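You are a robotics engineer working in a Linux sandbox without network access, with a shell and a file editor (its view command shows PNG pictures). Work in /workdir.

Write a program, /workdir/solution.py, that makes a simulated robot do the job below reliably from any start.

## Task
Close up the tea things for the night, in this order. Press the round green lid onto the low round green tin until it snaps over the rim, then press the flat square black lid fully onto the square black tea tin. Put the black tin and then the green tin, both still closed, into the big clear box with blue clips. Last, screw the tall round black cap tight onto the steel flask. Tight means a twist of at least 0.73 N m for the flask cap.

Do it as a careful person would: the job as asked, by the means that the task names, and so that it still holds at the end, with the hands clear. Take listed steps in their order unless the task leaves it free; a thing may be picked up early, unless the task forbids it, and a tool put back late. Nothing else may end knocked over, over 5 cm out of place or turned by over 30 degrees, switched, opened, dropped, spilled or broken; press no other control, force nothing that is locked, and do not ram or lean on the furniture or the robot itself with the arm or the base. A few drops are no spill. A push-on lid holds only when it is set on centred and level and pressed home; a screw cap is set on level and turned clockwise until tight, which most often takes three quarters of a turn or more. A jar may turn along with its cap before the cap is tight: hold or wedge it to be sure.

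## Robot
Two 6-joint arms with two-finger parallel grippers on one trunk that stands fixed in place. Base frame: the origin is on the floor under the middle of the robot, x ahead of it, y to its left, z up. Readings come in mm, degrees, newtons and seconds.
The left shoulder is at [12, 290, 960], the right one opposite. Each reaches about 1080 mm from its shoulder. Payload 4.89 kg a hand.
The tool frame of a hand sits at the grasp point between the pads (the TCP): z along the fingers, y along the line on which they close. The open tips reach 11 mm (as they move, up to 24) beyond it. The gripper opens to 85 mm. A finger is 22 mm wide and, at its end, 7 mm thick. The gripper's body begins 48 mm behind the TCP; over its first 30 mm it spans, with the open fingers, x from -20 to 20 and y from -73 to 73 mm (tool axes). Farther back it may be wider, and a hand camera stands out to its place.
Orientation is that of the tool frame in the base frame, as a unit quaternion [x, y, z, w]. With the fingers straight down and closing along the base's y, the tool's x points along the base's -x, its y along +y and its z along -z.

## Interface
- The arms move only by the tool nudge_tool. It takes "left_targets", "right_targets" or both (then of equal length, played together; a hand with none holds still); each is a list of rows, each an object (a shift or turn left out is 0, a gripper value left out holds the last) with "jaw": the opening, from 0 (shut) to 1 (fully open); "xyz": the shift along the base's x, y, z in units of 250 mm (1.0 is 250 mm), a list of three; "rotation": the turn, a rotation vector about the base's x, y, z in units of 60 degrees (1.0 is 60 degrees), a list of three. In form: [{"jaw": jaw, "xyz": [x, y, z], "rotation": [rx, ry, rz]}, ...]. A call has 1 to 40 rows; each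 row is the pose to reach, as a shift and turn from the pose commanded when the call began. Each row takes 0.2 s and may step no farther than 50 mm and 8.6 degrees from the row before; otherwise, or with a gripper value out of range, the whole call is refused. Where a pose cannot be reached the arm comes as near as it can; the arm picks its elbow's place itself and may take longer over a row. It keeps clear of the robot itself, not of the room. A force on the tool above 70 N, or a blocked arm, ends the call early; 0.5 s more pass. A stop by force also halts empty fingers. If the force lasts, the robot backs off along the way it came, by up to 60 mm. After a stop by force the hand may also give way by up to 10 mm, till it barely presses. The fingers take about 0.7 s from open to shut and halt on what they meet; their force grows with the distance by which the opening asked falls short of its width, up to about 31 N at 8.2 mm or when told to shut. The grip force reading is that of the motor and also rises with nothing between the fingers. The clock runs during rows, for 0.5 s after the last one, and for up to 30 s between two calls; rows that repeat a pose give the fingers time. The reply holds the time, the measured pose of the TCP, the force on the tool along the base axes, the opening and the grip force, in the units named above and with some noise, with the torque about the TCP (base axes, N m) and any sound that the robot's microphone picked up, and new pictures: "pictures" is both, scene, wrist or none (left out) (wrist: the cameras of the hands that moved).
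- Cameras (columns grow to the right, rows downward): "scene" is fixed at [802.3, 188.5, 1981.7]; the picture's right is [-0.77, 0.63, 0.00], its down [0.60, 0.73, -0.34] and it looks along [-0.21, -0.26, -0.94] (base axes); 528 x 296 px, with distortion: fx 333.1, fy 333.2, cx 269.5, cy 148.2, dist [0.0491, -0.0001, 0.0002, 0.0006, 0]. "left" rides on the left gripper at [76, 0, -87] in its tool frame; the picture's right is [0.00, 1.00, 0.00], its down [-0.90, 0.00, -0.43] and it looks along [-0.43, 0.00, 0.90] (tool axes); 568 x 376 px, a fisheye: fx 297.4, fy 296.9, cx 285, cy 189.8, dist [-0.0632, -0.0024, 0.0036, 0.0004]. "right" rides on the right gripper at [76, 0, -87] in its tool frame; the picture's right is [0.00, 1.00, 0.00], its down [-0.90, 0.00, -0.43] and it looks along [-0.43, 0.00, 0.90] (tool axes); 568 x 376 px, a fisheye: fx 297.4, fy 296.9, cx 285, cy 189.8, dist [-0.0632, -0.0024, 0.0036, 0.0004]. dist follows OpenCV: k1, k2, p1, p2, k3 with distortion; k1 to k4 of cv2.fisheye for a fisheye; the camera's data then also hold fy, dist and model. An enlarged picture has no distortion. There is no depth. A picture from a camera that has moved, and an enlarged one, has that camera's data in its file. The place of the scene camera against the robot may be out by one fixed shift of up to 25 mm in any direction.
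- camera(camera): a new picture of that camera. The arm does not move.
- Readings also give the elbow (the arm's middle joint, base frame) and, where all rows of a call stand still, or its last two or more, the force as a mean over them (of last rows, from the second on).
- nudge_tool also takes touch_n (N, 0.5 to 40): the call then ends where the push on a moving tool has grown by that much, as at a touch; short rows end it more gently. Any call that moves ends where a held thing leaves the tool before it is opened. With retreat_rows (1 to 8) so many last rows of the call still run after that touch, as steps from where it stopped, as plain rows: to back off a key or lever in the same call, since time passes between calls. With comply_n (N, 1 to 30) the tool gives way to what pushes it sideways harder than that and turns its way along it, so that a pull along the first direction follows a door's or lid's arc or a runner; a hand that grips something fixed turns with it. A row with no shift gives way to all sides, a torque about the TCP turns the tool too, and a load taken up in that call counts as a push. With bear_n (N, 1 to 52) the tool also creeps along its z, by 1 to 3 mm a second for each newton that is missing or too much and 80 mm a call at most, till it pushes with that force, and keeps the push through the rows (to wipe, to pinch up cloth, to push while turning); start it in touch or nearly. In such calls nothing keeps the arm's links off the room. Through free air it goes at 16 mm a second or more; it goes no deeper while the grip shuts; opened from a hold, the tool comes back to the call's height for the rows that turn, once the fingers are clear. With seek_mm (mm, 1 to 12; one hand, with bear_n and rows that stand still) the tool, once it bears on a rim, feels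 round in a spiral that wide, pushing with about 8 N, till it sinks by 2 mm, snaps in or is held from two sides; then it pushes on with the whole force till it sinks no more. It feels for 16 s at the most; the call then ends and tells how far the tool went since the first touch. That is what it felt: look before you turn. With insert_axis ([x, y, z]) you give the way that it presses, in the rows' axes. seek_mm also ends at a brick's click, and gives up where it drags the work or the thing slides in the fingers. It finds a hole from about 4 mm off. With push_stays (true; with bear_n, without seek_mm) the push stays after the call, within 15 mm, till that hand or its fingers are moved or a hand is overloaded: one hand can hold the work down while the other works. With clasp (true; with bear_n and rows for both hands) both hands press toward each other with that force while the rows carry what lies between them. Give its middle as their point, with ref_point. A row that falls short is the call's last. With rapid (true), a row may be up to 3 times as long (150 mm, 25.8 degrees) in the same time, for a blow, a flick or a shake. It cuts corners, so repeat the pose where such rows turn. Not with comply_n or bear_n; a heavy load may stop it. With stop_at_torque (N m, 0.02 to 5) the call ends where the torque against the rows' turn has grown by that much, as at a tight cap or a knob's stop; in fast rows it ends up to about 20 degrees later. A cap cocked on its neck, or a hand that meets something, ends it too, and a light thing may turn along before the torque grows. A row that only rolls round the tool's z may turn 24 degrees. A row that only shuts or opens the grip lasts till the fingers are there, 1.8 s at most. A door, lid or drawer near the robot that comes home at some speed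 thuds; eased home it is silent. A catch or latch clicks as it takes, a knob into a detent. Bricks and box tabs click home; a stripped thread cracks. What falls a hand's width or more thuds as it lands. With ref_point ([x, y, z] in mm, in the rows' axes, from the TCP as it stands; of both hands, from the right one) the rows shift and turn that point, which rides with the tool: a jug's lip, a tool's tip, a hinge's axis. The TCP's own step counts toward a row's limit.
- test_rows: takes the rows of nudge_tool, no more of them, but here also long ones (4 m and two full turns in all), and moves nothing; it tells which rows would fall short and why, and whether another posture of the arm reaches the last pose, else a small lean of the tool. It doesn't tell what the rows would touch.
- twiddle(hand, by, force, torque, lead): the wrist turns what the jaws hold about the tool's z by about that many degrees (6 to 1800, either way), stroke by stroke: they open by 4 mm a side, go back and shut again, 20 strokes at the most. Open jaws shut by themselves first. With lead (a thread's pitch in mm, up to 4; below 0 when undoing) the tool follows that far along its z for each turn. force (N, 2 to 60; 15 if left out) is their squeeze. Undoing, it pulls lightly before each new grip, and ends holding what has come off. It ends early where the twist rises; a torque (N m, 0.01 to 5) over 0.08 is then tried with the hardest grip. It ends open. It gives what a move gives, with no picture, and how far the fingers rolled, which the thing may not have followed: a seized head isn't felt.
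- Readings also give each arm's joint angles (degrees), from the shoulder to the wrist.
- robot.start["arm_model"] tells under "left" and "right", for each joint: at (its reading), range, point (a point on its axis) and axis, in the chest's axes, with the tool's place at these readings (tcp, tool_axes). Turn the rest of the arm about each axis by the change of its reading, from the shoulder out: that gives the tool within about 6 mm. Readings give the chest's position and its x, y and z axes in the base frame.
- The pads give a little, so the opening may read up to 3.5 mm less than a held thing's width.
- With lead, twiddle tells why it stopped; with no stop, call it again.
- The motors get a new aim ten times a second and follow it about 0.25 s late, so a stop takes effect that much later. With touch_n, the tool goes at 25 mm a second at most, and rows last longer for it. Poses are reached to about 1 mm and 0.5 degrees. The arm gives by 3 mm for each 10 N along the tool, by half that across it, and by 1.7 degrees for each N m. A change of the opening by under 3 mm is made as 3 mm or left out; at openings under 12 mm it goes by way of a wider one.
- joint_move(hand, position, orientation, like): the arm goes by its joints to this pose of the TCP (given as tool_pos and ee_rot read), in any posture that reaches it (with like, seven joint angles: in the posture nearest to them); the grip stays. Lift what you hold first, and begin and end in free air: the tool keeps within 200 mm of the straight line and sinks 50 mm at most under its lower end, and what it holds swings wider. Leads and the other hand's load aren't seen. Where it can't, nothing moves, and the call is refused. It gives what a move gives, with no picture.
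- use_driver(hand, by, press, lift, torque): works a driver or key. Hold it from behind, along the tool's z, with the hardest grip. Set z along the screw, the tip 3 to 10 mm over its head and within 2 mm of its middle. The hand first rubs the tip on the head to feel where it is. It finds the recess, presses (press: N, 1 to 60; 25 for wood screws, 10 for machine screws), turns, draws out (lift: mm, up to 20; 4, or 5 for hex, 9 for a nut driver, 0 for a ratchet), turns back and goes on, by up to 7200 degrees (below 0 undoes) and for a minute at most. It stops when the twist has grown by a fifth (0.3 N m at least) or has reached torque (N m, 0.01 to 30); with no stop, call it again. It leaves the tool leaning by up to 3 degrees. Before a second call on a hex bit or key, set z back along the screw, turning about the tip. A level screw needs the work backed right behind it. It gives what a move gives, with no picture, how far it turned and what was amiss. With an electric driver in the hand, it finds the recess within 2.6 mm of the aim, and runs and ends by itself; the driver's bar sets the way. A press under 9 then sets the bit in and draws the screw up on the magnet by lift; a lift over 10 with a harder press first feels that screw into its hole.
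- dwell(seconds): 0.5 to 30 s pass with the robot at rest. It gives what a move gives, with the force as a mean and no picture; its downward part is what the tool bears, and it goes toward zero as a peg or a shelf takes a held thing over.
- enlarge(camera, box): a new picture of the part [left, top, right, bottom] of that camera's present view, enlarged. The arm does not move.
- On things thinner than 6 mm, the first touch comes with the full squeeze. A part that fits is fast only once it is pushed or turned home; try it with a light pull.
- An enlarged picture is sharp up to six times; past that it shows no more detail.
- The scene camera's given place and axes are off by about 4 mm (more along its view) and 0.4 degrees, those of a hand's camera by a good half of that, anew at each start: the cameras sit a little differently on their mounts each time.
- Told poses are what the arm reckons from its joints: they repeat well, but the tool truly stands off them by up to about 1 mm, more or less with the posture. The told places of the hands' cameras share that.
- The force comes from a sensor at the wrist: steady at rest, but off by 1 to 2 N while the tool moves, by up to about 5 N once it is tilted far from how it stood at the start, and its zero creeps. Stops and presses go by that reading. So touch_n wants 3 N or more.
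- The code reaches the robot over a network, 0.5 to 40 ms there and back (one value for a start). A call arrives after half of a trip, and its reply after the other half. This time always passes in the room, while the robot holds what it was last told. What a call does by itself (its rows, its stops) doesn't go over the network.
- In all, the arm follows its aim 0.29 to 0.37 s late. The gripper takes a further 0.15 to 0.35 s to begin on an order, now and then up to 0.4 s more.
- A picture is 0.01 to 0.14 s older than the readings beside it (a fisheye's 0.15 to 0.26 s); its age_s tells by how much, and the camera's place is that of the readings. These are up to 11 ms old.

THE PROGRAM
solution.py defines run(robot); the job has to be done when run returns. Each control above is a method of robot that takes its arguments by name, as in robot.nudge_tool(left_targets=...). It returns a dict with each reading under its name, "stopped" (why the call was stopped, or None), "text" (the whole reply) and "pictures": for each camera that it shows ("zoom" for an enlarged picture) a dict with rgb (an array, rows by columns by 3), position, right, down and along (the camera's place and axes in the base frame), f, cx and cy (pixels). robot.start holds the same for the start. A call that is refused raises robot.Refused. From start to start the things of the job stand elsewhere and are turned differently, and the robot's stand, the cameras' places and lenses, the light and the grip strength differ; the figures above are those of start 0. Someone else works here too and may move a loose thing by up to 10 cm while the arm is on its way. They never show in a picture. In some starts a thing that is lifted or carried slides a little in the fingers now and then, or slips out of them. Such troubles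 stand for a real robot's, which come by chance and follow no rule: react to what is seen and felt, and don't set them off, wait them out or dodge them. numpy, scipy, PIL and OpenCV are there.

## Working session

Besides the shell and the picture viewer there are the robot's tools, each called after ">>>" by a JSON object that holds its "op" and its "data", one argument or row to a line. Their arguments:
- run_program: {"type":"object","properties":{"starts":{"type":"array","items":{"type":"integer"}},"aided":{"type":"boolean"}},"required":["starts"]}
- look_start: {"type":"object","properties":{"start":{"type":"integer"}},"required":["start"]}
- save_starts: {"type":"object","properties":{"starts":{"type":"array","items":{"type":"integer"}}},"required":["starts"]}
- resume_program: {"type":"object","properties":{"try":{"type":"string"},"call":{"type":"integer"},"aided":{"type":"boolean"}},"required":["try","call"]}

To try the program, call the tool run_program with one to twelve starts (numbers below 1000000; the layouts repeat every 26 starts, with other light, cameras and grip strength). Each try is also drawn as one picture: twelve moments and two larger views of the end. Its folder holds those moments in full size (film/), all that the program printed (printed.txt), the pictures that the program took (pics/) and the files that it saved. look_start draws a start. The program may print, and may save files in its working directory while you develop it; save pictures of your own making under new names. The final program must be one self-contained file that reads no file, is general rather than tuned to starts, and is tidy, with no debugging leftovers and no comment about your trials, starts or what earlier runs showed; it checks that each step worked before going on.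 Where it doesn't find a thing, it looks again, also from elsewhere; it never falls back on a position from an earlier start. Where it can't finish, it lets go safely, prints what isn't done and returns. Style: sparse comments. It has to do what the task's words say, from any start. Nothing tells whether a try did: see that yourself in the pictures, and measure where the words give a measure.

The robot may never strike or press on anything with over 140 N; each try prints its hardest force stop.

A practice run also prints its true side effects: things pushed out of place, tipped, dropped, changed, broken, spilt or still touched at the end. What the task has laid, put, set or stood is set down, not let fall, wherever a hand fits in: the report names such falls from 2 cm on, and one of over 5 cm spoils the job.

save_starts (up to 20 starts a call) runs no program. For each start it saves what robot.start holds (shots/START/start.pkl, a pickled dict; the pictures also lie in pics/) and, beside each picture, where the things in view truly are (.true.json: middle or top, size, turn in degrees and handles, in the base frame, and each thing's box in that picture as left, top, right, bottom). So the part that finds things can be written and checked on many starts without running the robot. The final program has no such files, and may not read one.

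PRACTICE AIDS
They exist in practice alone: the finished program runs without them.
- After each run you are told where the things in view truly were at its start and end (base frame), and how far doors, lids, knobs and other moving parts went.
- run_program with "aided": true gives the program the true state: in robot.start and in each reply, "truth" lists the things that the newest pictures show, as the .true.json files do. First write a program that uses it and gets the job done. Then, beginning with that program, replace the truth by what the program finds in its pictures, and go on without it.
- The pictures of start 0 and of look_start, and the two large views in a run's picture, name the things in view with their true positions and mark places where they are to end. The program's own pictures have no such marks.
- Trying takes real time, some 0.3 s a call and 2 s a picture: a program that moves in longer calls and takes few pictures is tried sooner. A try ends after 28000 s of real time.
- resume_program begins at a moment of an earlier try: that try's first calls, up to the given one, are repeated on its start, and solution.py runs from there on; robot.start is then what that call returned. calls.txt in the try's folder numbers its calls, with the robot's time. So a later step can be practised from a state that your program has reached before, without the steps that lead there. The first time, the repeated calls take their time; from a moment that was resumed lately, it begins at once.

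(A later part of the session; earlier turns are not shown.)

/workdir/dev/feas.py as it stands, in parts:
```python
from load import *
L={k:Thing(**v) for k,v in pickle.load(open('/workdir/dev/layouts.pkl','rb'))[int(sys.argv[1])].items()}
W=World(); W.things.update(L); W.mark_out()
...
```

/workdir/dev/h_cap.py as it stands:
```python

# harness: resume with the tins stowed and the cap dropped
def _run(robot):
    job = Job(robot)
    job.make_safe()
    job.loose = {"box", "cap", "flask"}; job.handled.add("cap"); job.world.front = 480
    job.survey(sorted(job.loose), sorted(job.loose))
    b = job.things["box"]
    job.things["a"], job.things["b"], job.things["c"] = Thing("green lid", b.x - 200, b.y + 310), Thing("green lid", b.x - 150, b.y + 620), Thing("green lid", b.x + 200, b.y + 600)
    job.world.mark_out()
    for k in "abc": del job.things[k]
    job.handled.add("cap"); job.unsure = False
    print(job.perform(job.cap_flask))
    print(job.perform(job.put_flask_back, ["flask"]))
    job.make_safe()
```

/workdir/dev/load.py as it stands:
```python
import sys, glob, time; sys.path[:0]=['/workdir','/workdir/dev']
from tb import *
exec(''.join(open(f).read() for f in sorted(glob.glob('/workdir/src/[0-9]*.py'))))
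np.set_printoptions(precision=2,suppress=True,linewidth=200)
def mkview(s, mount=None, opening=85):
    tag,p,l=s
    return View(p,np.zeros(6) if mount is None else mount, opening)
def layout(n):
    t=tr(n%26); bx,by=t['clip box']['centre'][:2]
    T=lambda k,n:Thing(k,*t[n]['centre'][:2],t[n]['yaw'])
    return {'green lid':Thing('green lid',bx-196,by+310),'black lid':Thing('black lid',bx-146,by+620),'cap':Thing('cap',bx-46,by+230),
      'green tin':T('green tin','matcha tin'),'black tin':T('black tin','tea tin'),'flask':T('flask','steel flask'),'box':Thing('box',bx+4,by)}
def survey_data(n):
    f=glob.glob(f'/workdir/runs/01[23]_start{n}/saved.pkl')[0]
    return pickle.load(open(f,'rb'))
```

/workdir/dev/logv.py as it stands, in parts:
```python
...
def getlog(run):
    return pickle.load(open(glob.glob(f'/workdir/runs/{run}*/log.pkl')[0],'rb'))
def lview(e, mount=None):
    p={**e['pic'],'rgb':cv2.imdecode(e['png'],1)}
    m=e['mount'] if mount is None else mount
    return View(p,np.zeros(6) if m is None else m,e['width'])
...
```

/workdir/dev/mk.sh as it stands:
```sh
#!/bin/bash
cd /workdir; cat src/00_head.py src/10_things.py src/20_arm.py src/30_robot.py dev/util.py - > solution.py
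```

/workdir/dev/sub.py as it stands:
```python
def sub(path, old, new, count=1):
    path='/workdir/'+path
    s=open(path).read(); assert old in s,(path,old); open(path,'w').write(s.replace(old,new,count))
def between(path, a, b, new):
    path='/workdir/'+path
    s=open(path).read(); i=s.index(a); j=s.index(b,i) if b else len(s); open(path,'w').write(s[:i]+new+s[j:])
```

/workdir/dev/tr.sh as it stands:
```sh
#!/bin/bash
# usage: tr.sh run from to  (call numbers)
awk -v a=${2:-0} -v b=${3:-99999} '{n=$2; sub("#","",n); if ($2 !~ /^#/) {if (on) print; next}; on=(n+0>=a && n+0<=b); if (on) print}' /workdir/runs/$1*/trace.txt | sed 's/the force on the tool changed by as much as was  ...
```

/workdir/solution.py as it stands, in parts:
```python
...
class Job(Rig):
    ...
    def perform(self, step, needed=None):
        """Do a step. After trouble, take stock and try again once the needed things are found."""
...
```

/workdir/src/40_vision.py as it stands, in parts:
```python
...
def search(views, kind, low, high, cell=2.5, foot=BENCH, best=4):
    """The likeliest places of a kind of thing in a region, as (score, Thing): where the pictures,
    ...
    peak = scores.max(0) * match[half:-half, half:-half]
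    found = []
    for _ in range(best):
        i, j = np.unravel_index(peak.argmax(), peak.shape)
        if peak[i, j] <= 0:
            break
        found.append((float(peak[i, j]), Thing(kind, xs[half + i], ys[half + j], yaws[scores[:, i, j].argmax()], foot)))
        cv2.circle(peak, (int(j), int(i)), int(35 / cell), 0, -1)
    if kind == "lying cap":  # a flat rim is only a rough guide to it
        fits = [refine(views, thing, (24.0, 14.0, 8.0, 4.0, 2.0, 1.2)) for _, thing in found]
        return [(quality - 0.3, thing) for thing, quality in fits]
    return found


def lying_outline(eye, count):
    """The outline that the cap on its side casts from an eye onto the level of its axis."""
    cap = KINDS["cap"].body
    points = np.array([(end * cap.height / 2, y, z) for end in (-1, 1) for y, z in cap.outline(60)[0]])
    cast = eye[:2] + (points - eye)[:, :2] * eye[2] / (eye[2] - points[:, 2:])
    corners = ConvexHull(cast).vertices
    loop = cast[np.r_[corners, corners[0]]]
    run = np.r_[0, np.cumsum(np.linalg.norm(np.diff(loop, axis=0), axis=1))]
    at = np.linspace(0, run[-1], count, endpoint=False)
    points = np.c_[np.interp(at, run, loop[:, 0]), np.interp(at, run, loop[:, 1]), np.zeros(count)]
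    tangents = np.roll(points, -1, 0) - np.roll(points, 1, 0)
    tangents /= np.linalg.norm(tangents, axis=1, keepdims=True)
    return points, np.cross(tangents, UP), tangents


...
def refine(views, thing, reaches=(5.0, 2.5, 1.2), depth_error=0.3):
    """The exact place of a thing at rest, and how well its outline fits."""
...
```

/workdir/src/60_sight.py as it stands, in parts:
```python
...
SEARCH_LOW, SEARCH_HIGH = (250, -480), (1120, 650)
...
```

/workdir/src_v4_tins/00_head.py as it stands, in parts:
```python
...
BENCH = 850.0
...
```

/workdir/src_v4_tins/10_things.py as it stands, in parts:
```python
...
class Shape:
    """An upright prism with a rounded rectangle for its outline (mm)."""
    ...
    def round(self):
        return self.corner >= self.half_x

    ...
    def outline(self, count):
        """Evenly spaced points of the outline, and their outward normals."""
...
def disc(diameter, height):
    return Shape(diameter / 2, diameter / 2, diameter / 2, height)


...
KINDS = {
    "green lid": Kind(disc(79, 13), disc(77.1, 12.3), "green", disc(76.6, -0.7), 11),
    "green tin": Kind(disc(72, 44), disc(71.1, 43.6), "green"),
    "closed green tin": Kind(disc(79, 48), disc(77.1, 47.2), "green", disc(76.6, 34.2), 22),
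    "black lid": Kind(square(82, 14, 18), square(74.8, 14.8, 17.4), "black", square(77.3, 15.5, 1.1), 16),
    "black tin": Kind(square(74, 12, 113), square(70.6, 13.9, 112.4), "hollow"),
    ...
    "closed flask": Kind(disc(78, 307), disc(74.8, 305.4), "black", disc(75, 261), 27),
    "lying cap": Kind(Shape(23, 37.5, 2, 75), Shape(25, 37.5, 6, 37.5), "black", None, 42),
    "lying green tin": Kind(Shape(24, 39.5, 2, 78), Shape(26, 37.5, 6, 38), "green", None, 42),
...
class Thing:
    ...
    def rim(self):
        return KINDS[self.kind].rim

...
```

View /workdir/pics/a.png

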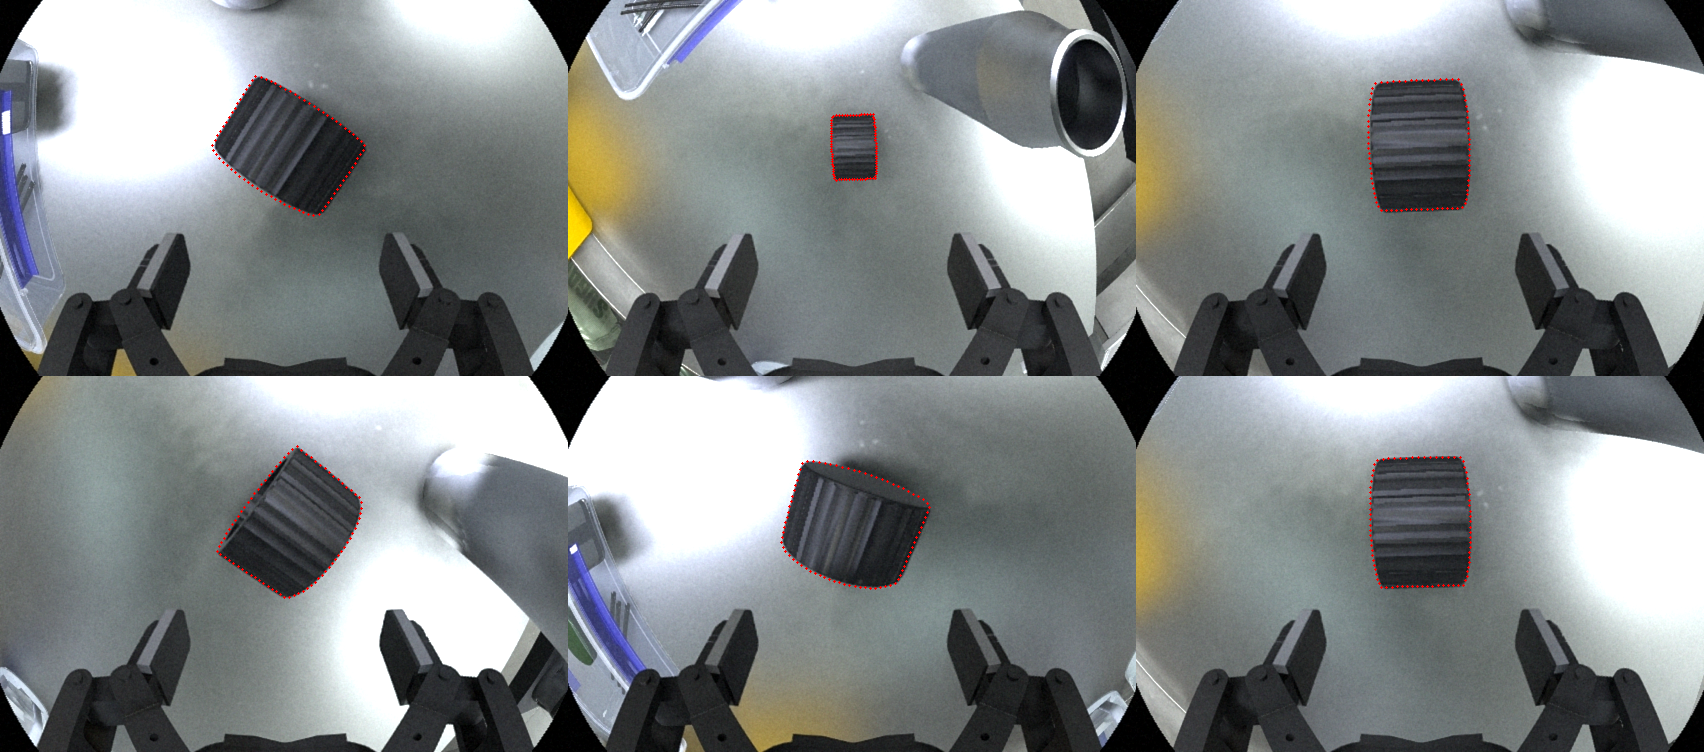

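```bash
cd /workdir && cat > /tmp/ed.py <<'EOF'
import sys; sys.path.insert(0,'/workdir/dev')
from sub import *
p='src/40_vision.py'
between(p,'    if kind == "lying cap":  # a flat','def lying_outline','''    return [fit_lying(views, thing) for _, thing in found] if kind == "lying cap" else found


def fit_lying(views, guess):
    """A score and the place for the cap on its side, to which a flat rim is only a rough guide."""
    fits = [refine(views, replace(guess, yaw=yaw), (24.0, 14.0, 8.0, 4.0, 2.0, 1.2)) for yaw in range(0, 180, 36)]
    thing, quality = max(fits, key=lambda fit: fit[1])
    return quality - 0.25, thing


''')
sub(p,'    cap = KINDS["cap"].body\n','    cap = KINDS["cap"].rim\n')
EOF
python3 /tmp/ed.py; cat > dev/lc2.py <<'EOF'
from logv import *
for run in ('038_start127','033_start127'):
  L=getlog(run)
  if run.startswith('038'):
    for i in (10,11,12,13,14,21,22,23,24,25):
        v=lview(L[i]); t0=time.time()
        r=search([v],'lying cap',np.array([600,-55]),np.array([880,225]),2.0,BENCH,3)
        print(i,[(round(s,2),np.round([t.x,t.y,t.yaw],1).tolist()) for s,t in r],round(time.time()-t0,1))
  idx=[i for i,e in enumerate(L) if abs(e['pose'][2]-1300)<2 and abs(e['pose'][0]-430)<2 and e['hand']=='right']
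  for i in idx:
    vs=[lview(e) for e in L[i:i+6]]; t0=time.time()
    for k in ('lying cap','cap'):
      r=search(vs,k,(370,-480),SEARCH_HIGH,3.0)
      print(run,i,k,[(round(s,2),np.round([t.x,t.y,t.yaw],1).tolist()) for s,t in r],round(time.time()-t0,1))
EOF
cd dev && OMP_NUM_THREADS=1 python lc2.py
```

```text
10 [(np.float64(0.47), [738.4, 85.7, -33.9]), (np.float64(0.46), [738.4, 85.7, -33.9]), (np.float64(0.03), [763.8, 125.0, 145.7])] 1.1
11 [(np.float64(0.75), [737.9, 84.9, -34.3]), (np.float64(0.08), [765.6, 125.2, 148.3]), (np.float64(0.28), [723.6, 64.2, -33.2])] 0.9
12 [(np.float64(0.38), [738.0, 84.8, 145.4]), (np.float64(0.38), [738.0, 84.8, 145.4]), (np.float64(0.2), [608.9, 68.6, 53.5])] 1.1
13 [(np.float64(0.72), [738.9, 85.0, 145.2]), (np.float64(0.14), [749.2, 91.9, 48.6]), (np.float64(0.27), [722.8, 79.4, 51.5])] 0.9
14 [(np.float64(0.72), [737.8, 84.9, -34.1]), (np.float64(0.72), [737.8, 84.9, -34.1]), (np.float64(0.02), [614.1, 59.2, 5.7])] 1.1
21 [(np.float64(0.48), [738.1, 84.9, 145.1]), (np.float64(0.51), [738.1, 84.9, 144.6]), (np.float64(-0.02), [749.6, 112.3, 69.6])] 1.1
22 [(np.float64(0.75), [738.1, 84.3, -34.1]), (np.float64(0.75), [738.1, 84.3, -34.1]), (np.float64(0.08), [765.9, 123.8, 141.7])] 0.9
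23 [(np.float64(0.32), [738.0, 84.5, 145.5]), (np.float64(0.32), [738.0, 84.5, -34.4]), (np.float64(0.12), [609.2, 64.4, 47.5])] 1.1
24 [(np.float64(0.72), [738.5, 84.8, -34.5]), (np.float64(0.24), [734.4, 71.9, 57.0]), (np.float64(0.11), [741.6, 105.8, 57.7])] 1.0
25 [(np.float64(0.72), [737.9, 84.8, 145.8]), (np.float64(0.21), [743.5, 92.5, -33.4]), (np.float64(0.02), [587.8, 64.9, 147.9])] 1.1
038_start127 0 lying cap [(np.float64(0.41), [737.7, 82.2, -34.3]), (np.float64(-0.06), [388.1, -323.0, -7.8]), (np.float64(0.08), [387.7, -149.1, 174.1]), (np.float64(0.04), [387.8, -175.3, 2.6])] 4.3
038_start127 0 cap [(0.33, [745.0, 81.0, 0.0]), (0.19, [673.0, -222.0, 0.0]), (0.1, [373.0, 402.0, 0.0]), (0.09, [697.0, -198.0, 0.0])] 4.7
038_start127 15 lying cap [(np.float64(0.46), [738.0, 84.0, -33.9]), (np.float64(-0.06), [389.3, -301.9, -5.9]), (np.float64(0.0), [386.1, -153.9, 9.4]), (np.float64(-0.02), [386.5, -221.8, 1.3])] 4.3
038_start127 15 cap [(0.34, [745.0, 81.0, 0.0]), (0.19, [673.0, -219.0, 0.0]), (0.1, [370.0, 399.0, 0.0]), (0.1, [382.0, -309.0, 0.0])] 4.7
038_start127 26 lying cap [(np.float64(0.49), [738.1, 84.2, 145.6]), (np.float64(-0.02), [388.2, -319.2, -7.9]), (np.float64(0.05), [387.3, -159.0, 182.1]), (np.float64(0.06), [387.5, -120.5, 179.8])] 4.3
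038_start127 26 cap [(0.36, [745.0, 81.0, 0.0]), (0.19, [670.0, -219.0, 0.0]), (0.1, [373.0, 384.0, 0.0]), (0.1, [382.0, -309.0, 0.0])] 4.7
038_start127 37 lying cap [(np.float64(0.47), [737.9, 84.0, 145.7]), (np.float64(-0.04), [388.4, -285.9, -5.1]), (np.float64(0.04), [387.1, -173.7, 3.0]), (np.float64(0.0), [387.6, -244.3, 181.5])] 4.5
038_start127 37 cap [(0.33, [742.0, 81.0, 0.0]), (0.19, [673.0, -219.0, 0.0]), (0.11, [379.0, 381.0, 0.0]), (0.1, [379.0, -309.0, 0.0])] 4.9
033_start127 0 lying cap [(np.float64(0.11), [597.2, 349.8, 108.7]), (np.float64(0.11), [699.4, -17.0, -6.3]), (np.float64(-0.05), [387.9, -332.2, 171.3]), (np.float64(0.14), [584.0, 338.7, 3.8])] 4.6
033_start127 0 cap [(0.63, [703.0, -21.0, 0.0]), (0.34, [589.0, 354.0, 0.0]), (0.22, [586.0, 321.0, 0.0]), (0.11, [538.0, 39.0, 0.0])] 5.0
033_start127 37 lying cap [(np.float64(0.65), [738.4, 84.3, -33.9]), (np.float64(-0.01), [389.5, -311.8, -4.0]), (np.float64(0.06), [389.8, -144.2, -1.8]), (np.float64(0.04), [389.9, -222.5, -1.7])] 4.3
033_start127 37 cap [(0.28, [745.0, 81.0, 0.0]), (0.16, [676.0, -210.0, 0.0]), (0.12, [376.0, 411.0, 0.0]), (0.1, [385.0, -306.0, 0.0])] 4.8
033_start127 49 lying cap [(np.float64(0.63), [738.0, 84.3, -34.5]), (np.float64(-0.02), [388.4, -311.6, -4.0]), (np.float64(0.07), [389.1, -160.3, 0.2]), (np.float64(0.04), [389.3, -115.5, 1.4])] 4.3
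033_start127 49 cap [(0.27, [745.0, 81.0, 0.0]), (0.18, [673.0, -219.0, 0.0]), (0.11, [373.0, 411.0, 0.0]), (0.1, [382.0, -306.0, 0.0])] 4.7
033_start127 61 lying cap [(np.float64(0.65), [738.1, 84.2, -34.5]), (np.float64(-0.04), [388.6, -296.6, -4.7]), (np.float64(0.08), [389.7, -160.6, -0.5]), (np.float64(0.04), [389.9, -115.0, -1.0])] 4.1
033_start127 61 cap [(0.3, [745.0, 81.0, 0.0]), (0.16, [673.0, -219.0, 0.0]), (0.1, [376.0, 396.0, 0.0]), (0.1, [382.0, -306.0, 0.0])] 4.5
```

```bash
cd /workdir/dev && cat > lc3.py <<'EOF'
from logv import *
L=getlog('038_start127')
t=Thing('lying cap',738.0,84.6,-34.5)
vs=[lview(L[i]) for i in (10,11,12,13,14,21,22,23,24,25)]
for d in (74.2,74.8,75.4):
  for h in (44.4,45,45.5,46):
    KINDS['cap']=replace(KINDS['cap'],rim=disc(d,h))
    print(d,h,np.array([refine([v],t)[1] for v in vs]))
EOF
OMP_NUM_THREADS=1 python lc3.py
```

```text
74.2 44.4 [0.56 1.   0.68 0.97 0.77 0.63 1.   0.68 0.97 0.76]
74.2 45 [0.81 1.   0.92 0.94 0.77 0.63 1.   0.91 0.95 0.77]
74.2 45.5 [0.83 1.   0.93 0.92 0.78 0.63 1.   0.93 0.94 0.77]
74.2 46 [0.79 1.   0.91 0.89 0.67 0.63 1.   0.93 0.87 0.64]
74.8 44.4 [0.67 1.   0.64 0.96 0.97 0.72 1.   0.57 0.97 0.96]
74.8 45 [0.91 1.   0.82 0.93 0.97 0.73 1.   0.82 0.95 0.96]
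74.8 45.5 [0.9  1.   0.82 0.91 0.88 0.78 1.   0.82 0.91 0.89]
74.8 46 [0.82 0.99 0.72 0.87 0.76 0.72 0.99 0.77 0.82 0.74]
75.4 44.4 [0.94 1.   0.84 0.95 0.97 0.82 1.   0.79 0.96 0.96]
75.4 45 [0.98 0.99 0.98 0.93 0.96 0.8  1.   0.97 0.93 0.96]
75.4 45.5 [0.97 0.98 0.97 0.89 0.9  0.78 0.98 0.97 0.89 0.88]
75.4 46 [0.82 0.97 0.87 0.82 0.71 0.76 0.97 0.88 0.78 0.7 ]
```

```bash
cd /workdir && cat > /tmp/ed.py <<'EOF'
import sys; sys.path.insert(0,'/workdir/dev')
from sub import *
p='src/40_vision.py'
between(p,'    cap = KINDS["cap"].rim\n','    cast = eye','''    rim = KINDS["lying cap"].rim
    ring = disc(2 * rim.half_y, 0).outline(60)[0]
    points = np.array([(x, y, z) for x in (-rim.half_x, rim.half_x) for y, z in ring])
''')
sub('src/10_things.py','Shape(25, 37.5, 6, 37.5)','Shape(22.5, 37.6, 4, 37.5)')
sub('dev/h_cap.py','    print(job.perform(job.put_flask_back, ["flask"]))\n','')
EOF
python3 /tmp/ed.py; cd dev; OMP_NUM_THREADS=1 python lc2.py | sed 's/np.float64//g' | cut -c1-170; cd ..; ./devbuild.sh && cat dev/h_cap.py >> solution.py && python -m py_compile solution.py
```

```text
10 [((0.74), [737.9, 85.6, 145.6]), ((0.74), [737.9, 85.7, -34.3]), ((0.18), [731.0, 90.3, 145.8])] 1.0
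11 [((0.75), [738.0, 84.9, 145.3]), ((0.74), [737.9, 84.9, -34.5]), ((0.12), [609.9, 75.4, 30.6])] 0.8
12 [((0.74), [737.9, 85.3, 145.5]), ((0.73), [737.8, 85.2, -34.4]), ((0.2), [608.8, 68.1, 53.4])] 1.1
13 [((0.68), [739.0, 84.9, 145.6]), ((0.69), [739.0, 85.0, 145.2]), ((0.19), [592.6, 81.8, 62.4])] 0.9
14 [((0.72), [738.0, 85.0, -34.3]), ((0.72), [738.0, 85.0, -34.3]), ((0.03), [613.8, 59.4, 5.7])] 1.0
21 [((0.56), [737.9, 85.3, 145.4]), ((0.56), [737.9, 85.3, 145.4]), ((0.12), [758.7, 78.9, 55.8])] 1.1
22 [((0.75), [738.1, 84.4, -34.3]), ((0.75), [738.0, 84.4, -34.3]), ((0.16), [609.6, 75.9, 32.1])] 0.8
23 [((0.73), [737.8, 85.0, 145.6]), ((0.72), [737.8, 85.0, -34.3]), ((0.15), [610.8, 65.3, 50.9])] 1.0
24 [((0.69), [738.6, 84.6, 145.5]), ((0.69), [738.6, 84.7, 145.0]), ((0.17), [590.9, 82.3, 61.6])] 0.9
25 [((0.71), [738.1, 84.9, -34.4]), ((0.71), [738.1, 84.9, -34.4]), ((0.02), [610.4, 67.3, 56.8])] 1.0
038_start127 0 lying cap [((0.41), [737.7, 82.2, 145.5]), ((-0.06), [387.5, -323.6, -8.6]), ((0.05), [387.7, -119.6, 178.0]), ((0.1), [387.1, -162.6, 176.9])] 4.1
038_start127 0 cap [(0.33, [745.0, 81.0, 0.0]), (0.19, [673.0, -222.0, 0.0]), (0.1, [373.0, 402.0, 0.0]), (0.09, [697.0, -198.0, 0.0])] 4.5
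038_start127 15 lying cap [((0.48), [738.3, 83.9, 146.2]), ((-0.06), [388.3, -305.3, -7.4]), ((0.0), [386.2, -220.7, 2.2]), ((0.01), [386.3, -156.1, 8.5])] 4.2
038_start127 15 cap [(0.34, [745.0, 81.0, 0.0]), (0.19, [673.0, -219.0, 0.0]), (0.1, [370.0, 399.0, 0.0]), (0.1, [382.0, -309.0, 0.0])] 4.6
038_start127 26 lying cap [((0.49), [738.4, 84.1, -33.9]), ((0.02), [386.8, -285.3, -1.1]), ((0.06), [387.1, -120.7, 179.9]), ((0.05), [387.0, -159.0, 182.1])] 4.2
038_start127 26 cap [(0.36, [745.0, 81.0, 0.0]), (0.19, [670.0, -219.0, 0.0]), (0.1, [373.0, 384.0, 0.0]), (0.1, [382.0, -309.0, 0.0])] 4.6
038_start127 37 lying cap [((0.49), [738.2, 84.0, 146.0]), ((-0.03), [387.7, -285.7, -5.0]), ((0.03), [387.4, -175.9, 3.2]), ((-0.01), [387.1, -244.0, 181.5])] 4.3
038_start127 37 cap [(0.33, [742.0, 81.0, 0.0]), (0.19, [673.0, -219.0, 0.0]), (0.11, [379.0, 381.0, 0.0]), (0.1, [379.0, -309.0, 0.0])] 4.6
033_start127 0 lying cap [((0.17), [596.7, 348.4, 107.9]), ((0.1), [699.5, -17.0, -5.9]), ((-0.02), [386.8, -290.1, -2.2]), ((0.03), [387.3, -161.1, 179.3])] 4.2
033_start127 0 cap [(0.63, [703.0, -21.0, 0.0]), (0.34, [589.0, 354.0, 0.0]), (0.22, [586.0, 321.0, 0.0]), (0.11, [538.0, 39.0, 0.0])] 4.6
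033_start127 37 lying cap [((0.64), [738.6, 84.4, -33.9]), ((-0.02), [387.6, -337.1, 171.5]), ((0.1), [389.6, -142.2, -0.4]), ((0.02), [388.5, -404.4, -4.8])] 4.2
033_start127 37 cap [(0.28, [745.0, 81.0, 0.0]), (0.16, [676.0, -210.0, 0.0]), (0.12, [376.0, 411.0, 0.0]), (0.1, [385.0, -306.0, 0.0])] 4.6
033_start127 49 lying cap [((0.63), [738.2, 84.5, 145.3]), ((-0.01), [388.4, -311.1, -2.5]), ((0.08), [388.9, -160.1, 0.1]), ((0.04), [389.1, -115.3, 179.3])] 4.1
033_start127 49 cap [(0.27, [745.0, 81.0, 0.0]), (0.18, [673.0, -219.0, 0.0]), (0.11, [373.0, 411.0, 0.0]), (0.1, [382.0, -306.0, 0.0])] 4.5
033_start127 61 lying cap [((0.64), [738.4, 84.3, -34.5]), ((-0.05), [388.1, -301.4, -4.5]), ((0.08), [389.3, -160.5, -1.4]), ((0.06), [389.0, -203.8, -2.9])] 4.2
033_start127 61 cap [(0.3, [745.0, 81.0, 0.0]), (0.16, [673.0, -219.0, 0.0]), (0.1, [376.0, 396.0, 0.0]), (0.1, [382.0, -306.0, 0.0])] 4.7
```

>>> {"op": "resume_program", "data": {
  "try": "033_start127",
  "call": 247
}}

```text
start 127: the program ran to its end; ended at 809 s after 125 calls; force stops 0; side effects: flask was pushed out of place; picture: runs/039_start127/film.png
truly, at the start (base frame, mm): matcha tin middle [671.0, 234.0, 872.0], turned 128.0 degrees; tea tin middle [776.0, 482.0, 906.0], turned 106.0 degrees; clip box middle [746.0, -250.0, 900.0], turned -90.0 degrees; steel flask middle [970.0, -97.0, 990.0], turned 95.0 degrees; matcha tin lid middle [550.0, 60.0, 856.0], turned -90.0 degrees
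truly, at the end (base frame, mm): matcha tin middle [758.0, -273.0, 883.0], turned 98.0 degrees; tea tin middle [664.0, -205.0, 910.0], turned -1.0 degrees; clip box middle [746.0, -250.0, 900.0], turned -90.0 degrees; steel flask middle [598.0, 39.0, 990.0], turned 93.0 degrees
truly, parts that move: left box clip turns from 0 (shut) to 198 (open) degrees: 196.7 at the start, 196.7 to 196.7 on the way, 196.7 at the end; right box clip turns from 0 (shut) to 198 (open) degrees: 196.7 at the start, 196.7 to 196.7 on the way, 196.7 at the end
[797s #122] True
[808s #125] cpu 18s pictures 24
```

```bash
cd /workdir && W=170 dev/tr.sh 039_start127 16 122 | grep -v " fit " | head -150
```

```text
 546.6 #16 . pic5 left at [790.1, 119.8, 1340.0, -165.0, -34.9, -0.2] 
 546.6 #16 identify (View,View,View,View,View,View) (box,cap,flask) 0.40 -> {flask(601.0,57.0,y0.0,f850.0), box(751.0,-258.0,y0.0,f850.0), lying cap(737.9,82.2,y145.8,f85
 546.6 #16 cap_flask 
 546.6 #16 right_way_up cap
 546.6 #16 approach cap
 546.6 #16 calibrate left
 561.1 #19 . pic6 left at [625.9, 46.6, 1207.1, -22.1, -0.2, 0.1] 
 561.1 #19 recognise View flask False -> flask(600.9,58.6,y0.0,f850.0)
 565.4 #21 . pic7 left at [611.2, 92.4, 1238.5, 72.9, 12.1, 0.0] 
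 569.6 #23 . pic8 left at [597.7, 59.7, 1305.5, -22.1, -0.3, -0.2] 
 573.7 #25 . pic9 left at [588.6, 34.8, 1207.3, -117.0, -0.2, -0.1] 
 580.0 #27 . pic10 left at [780.1, 81.1, 958.1, -1.3, -12.1, -0.1] 
 580.0 #27 recognise View cap False -> lying cap(738.1,85.8,y145.6,f850.0)
 580.0 #27 approach -> left
 580.0 #27 turn_over cap
 580.0 #27 move cap lying cap(700.0,140.0,y145.6,f850.0)
 580.0 #27 fetch cap lying cap(700.0,140.0,y145.6,f850.0)
 580.0 #27 take left cap -24
 580.0 #27 grip_from_above left cap -24 None
 582.8 #29 . pic11 left at [780.3, 82.6, 958.4, -4.5, -12.1, -0.1] 
 582.8 #29 recognise View cap False -> lying cap(737.8,85.6,y145.5,f850.0)
 582.8 #29 grasp left cap [737.8, 85.6, 897.5, -34.5, -24.0, 0.0] 54 4
 595.0 #35 . left [738.4, 85.2, 897.5, -34.5, -23.9, -0.1] w85.2 g0.2 F[0.4, -1.3, 0.7] Mz-0.06 
 596.7 #36 . left [738.3, 85.2, 897.4, -34.6, -24.4, -0.2] w74.8 g25.1 F[0.9, -1.2, 0.9] Mz-0.04 
 596.7 #36 grasp -> True
 596.7 #36 lift left cap 30
 598.8 #37 lift -> True
 598.8 #37 fetch -> left
 598.8 #37 set_down left lying cap(700.0,140.0,y145.6,f850.0)
 598.8 #37 hover left lying cap(700.0,140.0,y145.6,f850.0)
 600.8 #39 . pic12 left at [700.2, 140.2, 912.2, -34.6, -24.4, -0.2] 
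 602.5 #40 hover -> [700.6, 139.7, 897.4, -34.5, -24.4, -0.2]
 602.5 #40 lower left [700.6, 139.7, 897.4, -34.5, -24.4, -0.2]
 607.7 #42 . left [700.8, 139.5, 897.3, -34.6, -24.4, -0.2] w74.8 g25.6 F[0.1, -0.9, 1.8] Mz-0.03 row 18: TOUCH
 607.7 #42 lower -> -0.10
 607.7 #42 leave left 850.00
 609.5 #43 . left [700.8, 139.5, 897.4, -34.6, -24.4, -0.2] w84.8 g0.0 F[0.3, -1.1, 1.1] Mz-0.05 
 614.4 #46 . pic13 left at [726.3, 133.6, 965.7, -12.7, 0.1, -0.1] 
 614.4 #46 recognise View cap False -> lying cap(703.2,143.8,y145.2,f850.0)
 614.4 #46 grasp left cap [698.1, 147.3, 892.6, 145.2, -50.0, 0.0] 65.00 4
 629.5 #51 . left [697.8, 147.1, 892.8, 145.1, -50.0, -0.2] w84.8 g0.0 F[-0.1, 2.2, -1.6] Mz-0.12 
 631.2 #52 . left [697.7, 147.1, 893.0, 145.0, -49.9, -0.3] w74.8 g25.4 F[0.2, 2.2, -1.6] Mz-0.14 
 631.2 #52 grasp -> True
 642.1 #54 . left [707.5, 140.4, 880.7, 145.1, 40.1, -0.1] w74.5 g25.2 F[0.6, -1.8, 2.5] Mz-0.11 row 13: TOUCH
 643.8 #55 . left [707.5, 140.4, 880.7, 145.1, 40.1, -0.1] w85.2 g0.1 F[0.6, -1.9, 1.5] Mz-0.13 
 646.0 #56 approach cap
 653.7 #59 . pic14 left at [728.7, 138.1, 972.4, -12.1, -0.0, 0.1] 
 653.7 #59 recognise View cap False -> cap(705.3,141.9,y145.2,f850.0)
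 653.7 #59 approach -> left
 653.7 #59 press left cap
 657.8 #61 . left [704.8, 142.3, 939.7, -14.9, -0.1, 0.1] w0.0 g20.8 F[0.8, -0.3, 0.0] Mz0.01 
 660.5 #62 . left [704.7, 142.2, 920.5, -14.9, -0.1, 0.1] w0.0 g21.4 F[1.3, -0.2, 0.8] Mz0.01 row 11: TOUCH
 663.1 #63 . left [705.6, 142.3, 920.6, -14.9, -0.1, 0.1] w0.0 g16.0 F[0.5, -0.1, 2.3] Mz0.01 row 10: TOUCH
 667.1 #65 . left [705.3, 142.4, 939.6, -14.9, -0.1, 0.1] w85.2 g0.1 F[0.8, -0.2, -0.7] Mz0.0 
 667.1 #65 press -> 0.60
 667.1 #65 capping (left,right) -> (right,right,flask(600.0,40.0,y0.0,f850.0),None)
 667.1 #65 hold_flask right
 672.7 #66 calibrate right
 680.6 #68 . pic15 right at [711.1, 167.5, 972.3, 77.1, 0.1, 0.3] 
 680.6 #68 recognise View cap False -> cap(709.3,139.6,y145.2,f850.0)
 683.5 #70 . pic16 right at [674.8, 185.8, 994.7, 127.2, 0.0, 0.3] 
 686.0 #72 . pic17 right at [658.7, 186.5, 1058.1, 136.9, -23.7, -0.0] 
 695.9 #75 . pic18 right at [734.0, 131.1, 973.1, -17.9, 0.5, 0.1] 
 700.5 #77 . pic19 right at [623.1, 72.8, 1207.1, 30.0, 0.4, 0.2] 
 700.5 #77 recognise View flask False -> flask(601.7,60.0,y0.0,f850.0)
 704.8 #79 . pic20 right at [522.2, 13.8, 1045.2, 31.0, 76.3, -0.7] 
 704.8 #79 grasp right flask [600.0, 59.0, 1045.0, 30.0, 76.0, 0.0] 90.00 3
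 711.8 #81 . right [599.7, 58.6, 1045.5, 30.9, 76.2, -0.6] w85.2 g0.1 F[-0.1, -0.5, 1.8] Mz-0.02 
 714.2 #82 . right [599.4, 58.9, 1045.6, 31.2, 76.3, -1.1] w77.5 g25.3 F[-0.7, 0.3, 1.6] Mz-0.09 
 714.2 #82 grasp -> True
 714.2 #82 capping (right) (right) -> (right,right,flask(600.0,40.0,y0.0,f850.0),None)
 714.2 #82 move_flask right flask(600.0,40.0,y0.0,f850.0)
 714.2 #82 carry_flask right [598.3, 39.0, 1045.0, 30.0, 76.0, 0.0]
 715.6 #83 weight right -> -1.68
 715.6 #83 lift right flask 18
 717.4 #84 lift -> True
 718.5 #85 weight right -> 3.09
 721.2 #87 weight right -> 2.68
 724.0 #88 . right [598.4, 39.1, 1045.5, 31.2, 76.3, -1.1] w77.5 g25.2 F[0.8, 0.0, -0.8] Mz-0.01 row 12: TOUCH
 724.0 #88 renew_grip right
 725.6 #89 . right [598.4, 39.1, 1045.5, 31.0, 76.3, -0.7] w85.2 g0.0 F[-0.4, -0.3, 2.3] Mz-0.08 
 729.6 #91 . right [598.2, 39.2, 1045.0, 31.2, 76.3, -1.1] w77.5 g25.2 F[0.1, -0.6, 2.6] Mz0.05 
 729.6 #91 carry_flask -> True
 729.6 #91 take left cap 0 [600.0, 40.0, 0.0, 134.6, 0.0, 0.0]
 729.6 #91 grip_from_above left cap 0 [600.0, 40.0, 0.0, 134.6, 0.0, 0.0]
 734.6 #93 . pic21 left at [686.6, 160.1, 971.9, 135.0, -0.2, -0.1] 
 734.6 #93 recognise View cap False -> cap(705.7,141.2,y145.2,f850.0)
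 734.6 #93 grasp left cap [705.7, 141.2, 880.0, 135.0, 0.0, 0.0] 39 4
 743.7 #99 . left [705.6, 141.1, 880.5, 135.0, -0.2, -0.1] w85.2 g0.1 F[0.7, -0.1, 0.5] Mz0.02 
 746.2 #100 . left [705.6, 141.2, 880.5, 135.0, -0.2, -0.1] w74.8 g25.8 F[0.8, -0.1, 0.4] Mz0.03 
 746.2 #100 grasp -> True
 746.2 #100 lift left cap 30
 748.3 #101 lift -> True
 748.3 #101 set_on left flask 8 [600.0, 40.0, 0.0, 134.6, 0.0, 0.0]
 753.8 #103 . pic22 left at [605.3, 74.9, 1238.2, 80.0, 11.8, -0.0] 
 753.8 #103 recognise View flask False -> flask(598.9,39.6,y0.0,f850.0)
 753.8 #103 hover left cap(598.9,39.6,y0.0,f1111.0) flask [600.0, 40.0, 0.0, 134.6, 0.0, 0.0]
 756.1 #105 . pic23 left at [598.1, 39.4, 1174.0, 80.0, -0.4, -0.3] 
 757.9 #106 hover -> [598.9, 39.6, 1139.4, 79.8, -0.2, -0.1]
 757.9 #106 lower left [598.9, 39.6, 1139.4, 79.8, -0.2, -0.1]
 762.8 #110 . left [598.9, 39.9, 1159.2, 79.9, -0.3, -0.4] w74.8 g25.0 F[0.3, 0.2, -0.8] Mz0.01 
 766.8 #111 . left [598.5, 39.4, 1144.3, 79.9, -0.3, -0.2] w74.8 g26.2 F[0.4, -0.1, 0.8] Mz-0.01 row 17: TOUCH
 766.8 #111 lower -> 4.87
 766.8 #111 tighten left
 772.4 #112 . left [598.4, 39.9, 1142.9, -15.9, -0.2, -0.3] w74.8 g25.6 F[-1.9, 0.9, 4.6] Mz0.09 
 777.9 #113 . left [598.9, 39.9, 1141.9, -112.0, -0.3, -0.2] w74.8 g25.2 F[0.0, 3.0, 4.5] Mz0.09 
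 781.6 #114 . left [598.4, 39.1, 1141.4, -169.3, -0.2, -0.1] w74.8 g26.4 F[-1.8, 1.1, 0.8] Mz-0.54 row 16: the torque grew by the amount asked
 783.0 #115 . left [598.6, 38.9, 1141.4, -170.2, -0.4, -0.2] w74.8 g25.5 F[-0.5, -0.3, -0.2] Mz0.23 
 784.3 #116 . left [598.5, 38.7, 1141.4, -172.9, -0.5, -0.1] w74.8 g25.9 F[-1.0, -1.2, 0.0] Mz0.71 
 785.6 #117 . left [598.9, 38.6, 1141.4, -175.8, -0.3, -0.1] w74.8 g25.7 F[-2.0, -0.8, 0.0] Mz0.76 
 787.0 #118 . left [598.6, 38.7, 1141.3, -178.5, -0.3, -0.1] w74.8 g25.5 F[-0.9, -1.4, -0.3] Mz0.98 
 788.7 #119 . left [598.8, 38.9, 1141.4, -179.7, -0.3, -0.1] w84.8 g0.1 F[0.8, -0.2, -0.2] Mz0.01 
True
 797.4 #122 make_safe 
```

View /workdir/runs/039_start127/film.png

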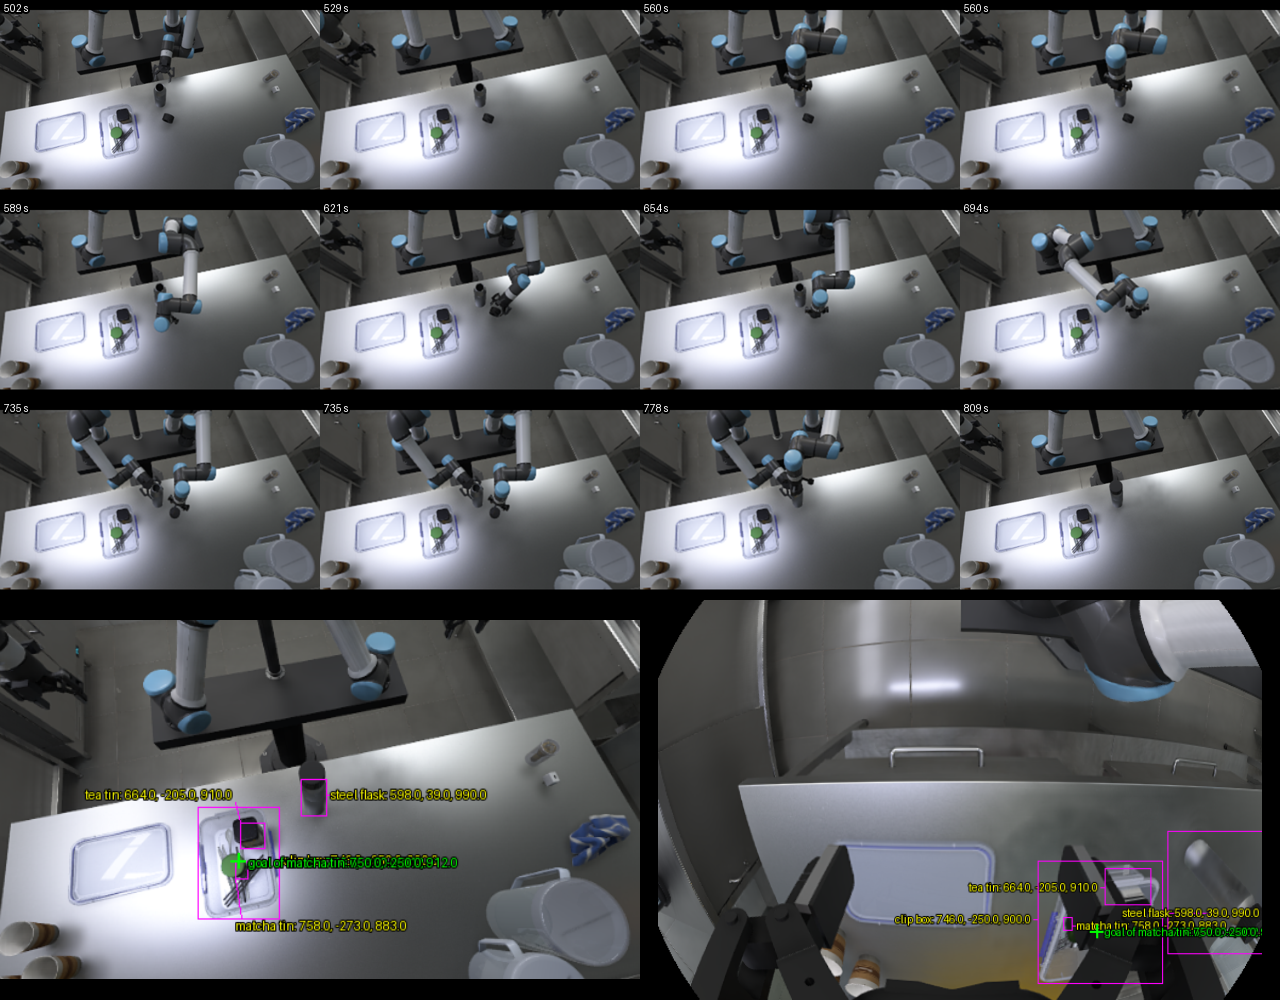

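>>> {"op": "resume_program", "data": {
  "try": "031_start123",
  "call": 201
}}

```text
start 123: the program ran to its end; ended at 744 s after 131 calls; force stops 0; side effects: flask was pushed out of place; picture: runs/040_start123/film.png
truly, at the start (base frame, mm): matcha tin middle [527.0, 101.0, 872.0], turned -3.0 degrees; tea tin middle [629.0, 108.0, 906.0], turned -60.0 degrees; clip box middle [646.0, -350.0, 900.0], turned -90.0 degrees; steel flask middle [983.0, -21.0, 990.0], turned -59.0 degrees; matcha tin lid middle [450.0, -40.0, 856.0], turned -90.0 degrees
truly, at the end (base frame, mm): matcha tin middle [657.0, -375.0, 883.0], turned -107.0 degrees; tea tin middle [560.0, -305.0, 910.0], turned 0.0 degrees; clip box middle [646.0, -351.0, 900.0], turned -90.0 degrees; steel flask middle [662.0, 20.0, 990.0], turned -68.0 degrees; whisk tube lid middle [500.0, 800.0, 949.0], turned -90.0 degrees
truly, parts that move: left box clip turns from 0 (shut) to 198 (open) degrees: 196.7 at the start, 196.7 to 198 on the way, 198 at the end; right box clip turns from 0 (shut) to 198 (open) degrees: 196.7 at the start, 196.7 to 196.7 on the way, 196.7 at the end; middle bench drawer slides from 0 (shut) to 340 (open) mm: 0 at the start, 0 to 0 on the way, 0 at the end; left bench drawer slides from 0 (shut) to 340 (open) mm: 0 at the start, 0 to 0 on the way, 0 at the end
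[734s #128] True
[744s #131] cpu 12s pictures 24
```

```bash
cd /workdir && W=150 dev/tr.sh 040_start123 16 130 | grep -v " fit \| \. " | head -70; W=150 dev/tr.sh 040_start123 118 130 | tail -12; cat dev/mock.py | head -40
```

```text
 468.9 #16 identify (View,View,View,View,View,View) (box,cap,flask) 0.40 -> {flask(661.0,18.0,y0.0,f850.0), cap(604.0,-180.0,y0.0,f850.0), box(649.0,-
 468.9 #16 cap_flask 
 468.9 #16 right_way_up cap
 468.9 #16 approach cap
 481.7 #18 calibrate right
 486.0 #20 recognise View cap False -> cap(605.8,-181.9,y0.0,f850.0)
 503.1 #28 recognise View cap False -> cap(604.2,-180.3,y0.0,f850.0)
 503.1 #28 approach -> right
 503.1 #28 press right cap
 515.3 #33 press -> -7.30
 515.3 #33 turn_over cap
 515.3 #33 move cap cap(600.0,-140.0,y0.0,f850.0)
 515.3 #33 fetch cap cap(600.0,-140.0,y0.0,f850.0)
 515.3 #33 take right cap 12
 515.3 #33 grip_from_above right cap 12 None
 523.5 #36 recognise View cap False -> cap(604.1,-180.5,y0.0,f850.0)
 523.5 #36 grasp right cap [604.1, -180.5, 882.0, -105.0, 12.0, 0.0] 39 4
 535.0 #43 grasp -> True
 535.0 #43 lift right cap 30
 537.2 #44 lift -> True
 537.2 #44 fetch -> right
 537.2 #44 set_down right cap(600.0,-140.0,y0.0,f850.0)
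 537.2 #44 hover right cap(600.0,-140.0,y0.0,f850.0)
 541.2 #47 hover -> [600.0, -140.3, 882.2, -75.0, 11.9, -0.2]
 541.2 #47 lower right [600.0, -140.3, 882.2, -75.0, 11.9, -0.2]
 549.8 #52 lower -> 0.00
 549.8 #52 leave right 850.00
 557.4 #56 recognise View cap False -> cap(599.1,-139.7,y30.0,f850.0)
 557.4 #56 grasp right cap [605.2, -139.7, 878.1, 0.0, -50.0, 0.0] 65.00 4
 566.7 #59 grasp -> True
 600.8 #68 approach cap
 603.8 #70 recognise View cap False -> cap(598.1,-139.6,y30.0,f850.0)
 603.8 #70 approach -> right
 603.8 #70 press right cap
 617.3 #76 press -> -0.20
 617.3 #76 capping (left,right) -> (left,left,flask(661.0,18.0,y0.0,f850.0),None)
 617.3 #76 hold_flask left
 622.4 #77 calibrate left
 628.4 #79 recognise View cap False -> cap(597.7,-138.3,y30.0,f850.0)
 645.9 #87 recognise View flask False -> flask(661.2,20.4,y0.0,f850.0)
 650.2 #89 grasp left flask [659.3, 21.1, 1045.0, -22.5, 76.0, 0.0] 90.00 3
 663.2 #96 grasp -> True
 663.2 #96 capping (left) (left) -> (left,left,flask(661.2,20.4,y0.0,f850.0),None)
 663.2 #96 move_flask left flask(661.2,20.4,y0.0,f850.0)
 663.2 #96 take right cap 0 [661.2, 20.4, 0.0, 183.9, 0.0, 0.0]
 663.2 #96 grip_from_above right cap 0 [661.2, 20.4, 0.0, 183.9, 0.0, 0.0]
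 670.6 #99 recognise View cap False -> cap(597.9,-139.6,y30.0,f850.0)
 670.6 #99 grasp right cap [597.9, -139.6, 880.0, 150.0, 0.0, 0.0] 39 4
 682.7 #106 grasp -> True
 682.7 #106 lift right cap 30
 684.8 #107 lift -> True
 684.8 #107 set_on right flask 8 [661.2, 20.4, 0.0, 183.9, 0.0, 0.0]
 689.6 #109 recognise View flask False -> flask(660.9,19.7,y0.0,f850.0)
 689.6 #109 hover right cap(660.9,19.7,y0.0,f1111.0) flask [661.2, 20.4, 0.0, 183.9, 0.0, 0.0]
 693.5 #112 hover -> [660.8, 19.8, 1140.9, 179.9, -0.4, -0.3]
 693.5 #112 lower right [660.8, 19.8, 1140.9, 179.9, -0.4, -0.3]
 705.0 #118 lower -> -4.00
 705.0 #118 tighten right
True
 733.7 #128 make_safe 
cpu 12s pictures 24
 710.5 #119 . right [661.4, 20.5, 1135.7, 84.2, -0.1, -0.4] w74.9 g32.8 F[2.5, 3.1, 4.0] Mz0.09 
 716.0 #120 . right [662.4, 18.7, 1134.5, -11.9, -0.2, 0.4] w74.9 g32.4 F[3.4, 4.1, 3.2] Mz0.08 
 719.7 #121 . right [660.7, 17.8, 1134.0, -69.6, -0.7, 0.5] w74.9 g32.4 F[2.0, 1.9, 0.9] Mz-0.55 row 17: the torque grew by the amount asked
 721.0 #122 . right [660.8, 17.6, 1134.0, -70.6, -0.5, 0.5] w74.9 g31.9 F[1.1, -0.2, -0.6] Mz0.36 
 722.3 #123 . right [660.7, 17.5, 1133.9, -73.7, -0.5, 0.5] w74.9 g32.2 F[0.9, -0.1, -0.4] Mz0.66 
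 723.6 #124 . right [660.6, 17.6, 1133.9, -76.8, -0.5, 0.5] w74.9 g32.2 F[0.7, 1.0, -0.7] Mz0.74 
 724.9 #125 . right [660.5, 17.5, 1133.8, -79.8, -0.5, 0.5] w74.9 g32.1 F[0.3, -0.2, 0.1] Mz0.96 
 726.6 #126 . right [660.5, 17.5, 1133.9, -80.1, -0.5, 0.5] w85.1 g0.0 F[0.4, -0.3, 0.3] Mz0.01 
True
 733.7 #128 make_safe 
 735.4 #129 . left [658.5, 20.2, 1045.5, -24.7, 75.9, 1.3] w84.7 g0.1 F[-0.9, -1.3, -1.1] Mz0.14 
cpu 12s pictures 24
"""Kinematic stand-in with perfect sight: runs the real planning code on made-up layouts."""
import load
from load import *
import io, contextlib
G=load.__dict__
S=pickle.load(open("/workdir/runs/005_start13/saved.pkl","rb")); FLOOR=Floor([mkview(s,np.array([-0.02,-0.09,0,-1.75,0.45,0])) for s in S[:2]],layout(13)["box"])
class Sim:
    def __init__(s,L):
        s.true={k:replace(t,yaw=0.0) if t.body.round else t for k,t in L.items()}; s.held={}; s.turned=0; s.length=0; s.notes=[]; s.least=99
        s.pose={'left':make_pose((347.5,171.6),1339.7),'right':make_pose((349.4,-168.6),1283.6)}; s.width={h:85.0 for h in HANDS}
SIM=None
class MBody(Body):
    def __init__(s,robot):
        s.snaps=0; s.readings={f'{h}_moment':[0,0,0] for h in HANDS}; s.aim={h:SIM.pose[h].copy() for h in HANDS}
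    def pose(s,h): return unwound(h,SIM.pose[h])
    def width(s,h): return SIM.width[h]
    def weight(s,h): return 4.0 if h in SIM.held and SIM.held[h].thing(SIM.pose[h]).foot>BENCH+3 else 0.0
    def play(s,h,poses,jaw=None,**o):
        stopped=None; poses=np.array([unwound(h,p) for p in poses])
        if not arm_links(h,poses)[0].all(): SIM.notes.append(f'UNREACHED{np.round(poses[~arm_links(h,poses)[0]][0]).tolist()}')
        for p in poses:
            if 'touch_n' in o:
                under=None
                if h in SIM.held:
                    H=SIM.held[h]; t=H.thing(p); floor=BENCH
                    for n,v in SIM.true.items():
                        if n!=H.name and v.beside(t.xy)<0: floor=max(floor,BOX_FLOOR if n=='box' else seat(v,H.name).foot+1 if v.kind in COVERS else 0)
                    under=floor-t.foot
                elif SIM.width[h]<10:
                    tip=p[:3]+rotation(p).apply([11*np.sign(round(p[4])),0,SHUT_TIP]); under=max(v.top for v in SIM.true.values() if v.beside(tip[:2])<0)-tip[2]
                if under is not None and under>0: SIM.pose[h]=raised(p,under); stopped='touch'; break
            if 'stop_at_torque' in o:
                SIM.turned+=4
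                if SIM.turned>280: stopped='torque'; s.readings[f'{h}_moment']=[0,0,1.0]; break
            SIM.length+=leg_length(SIM.pose[h],p); SIM.pose[h]=p.copy()
        if jaw==0:
            near=[(np.linalg.norm(v.xy-SIM.pose[h][:2]),n) for n,v in SIM.true.items() if n!='box' and -25<v.top-SIM.pose[h][2]<130 and SIM.pose[h][2]-v.top<10]
            d,n=min(near,default=(99,None))
            if d<15:
                SIM.width[h]=2*SIM.true[n].body.half_y
```

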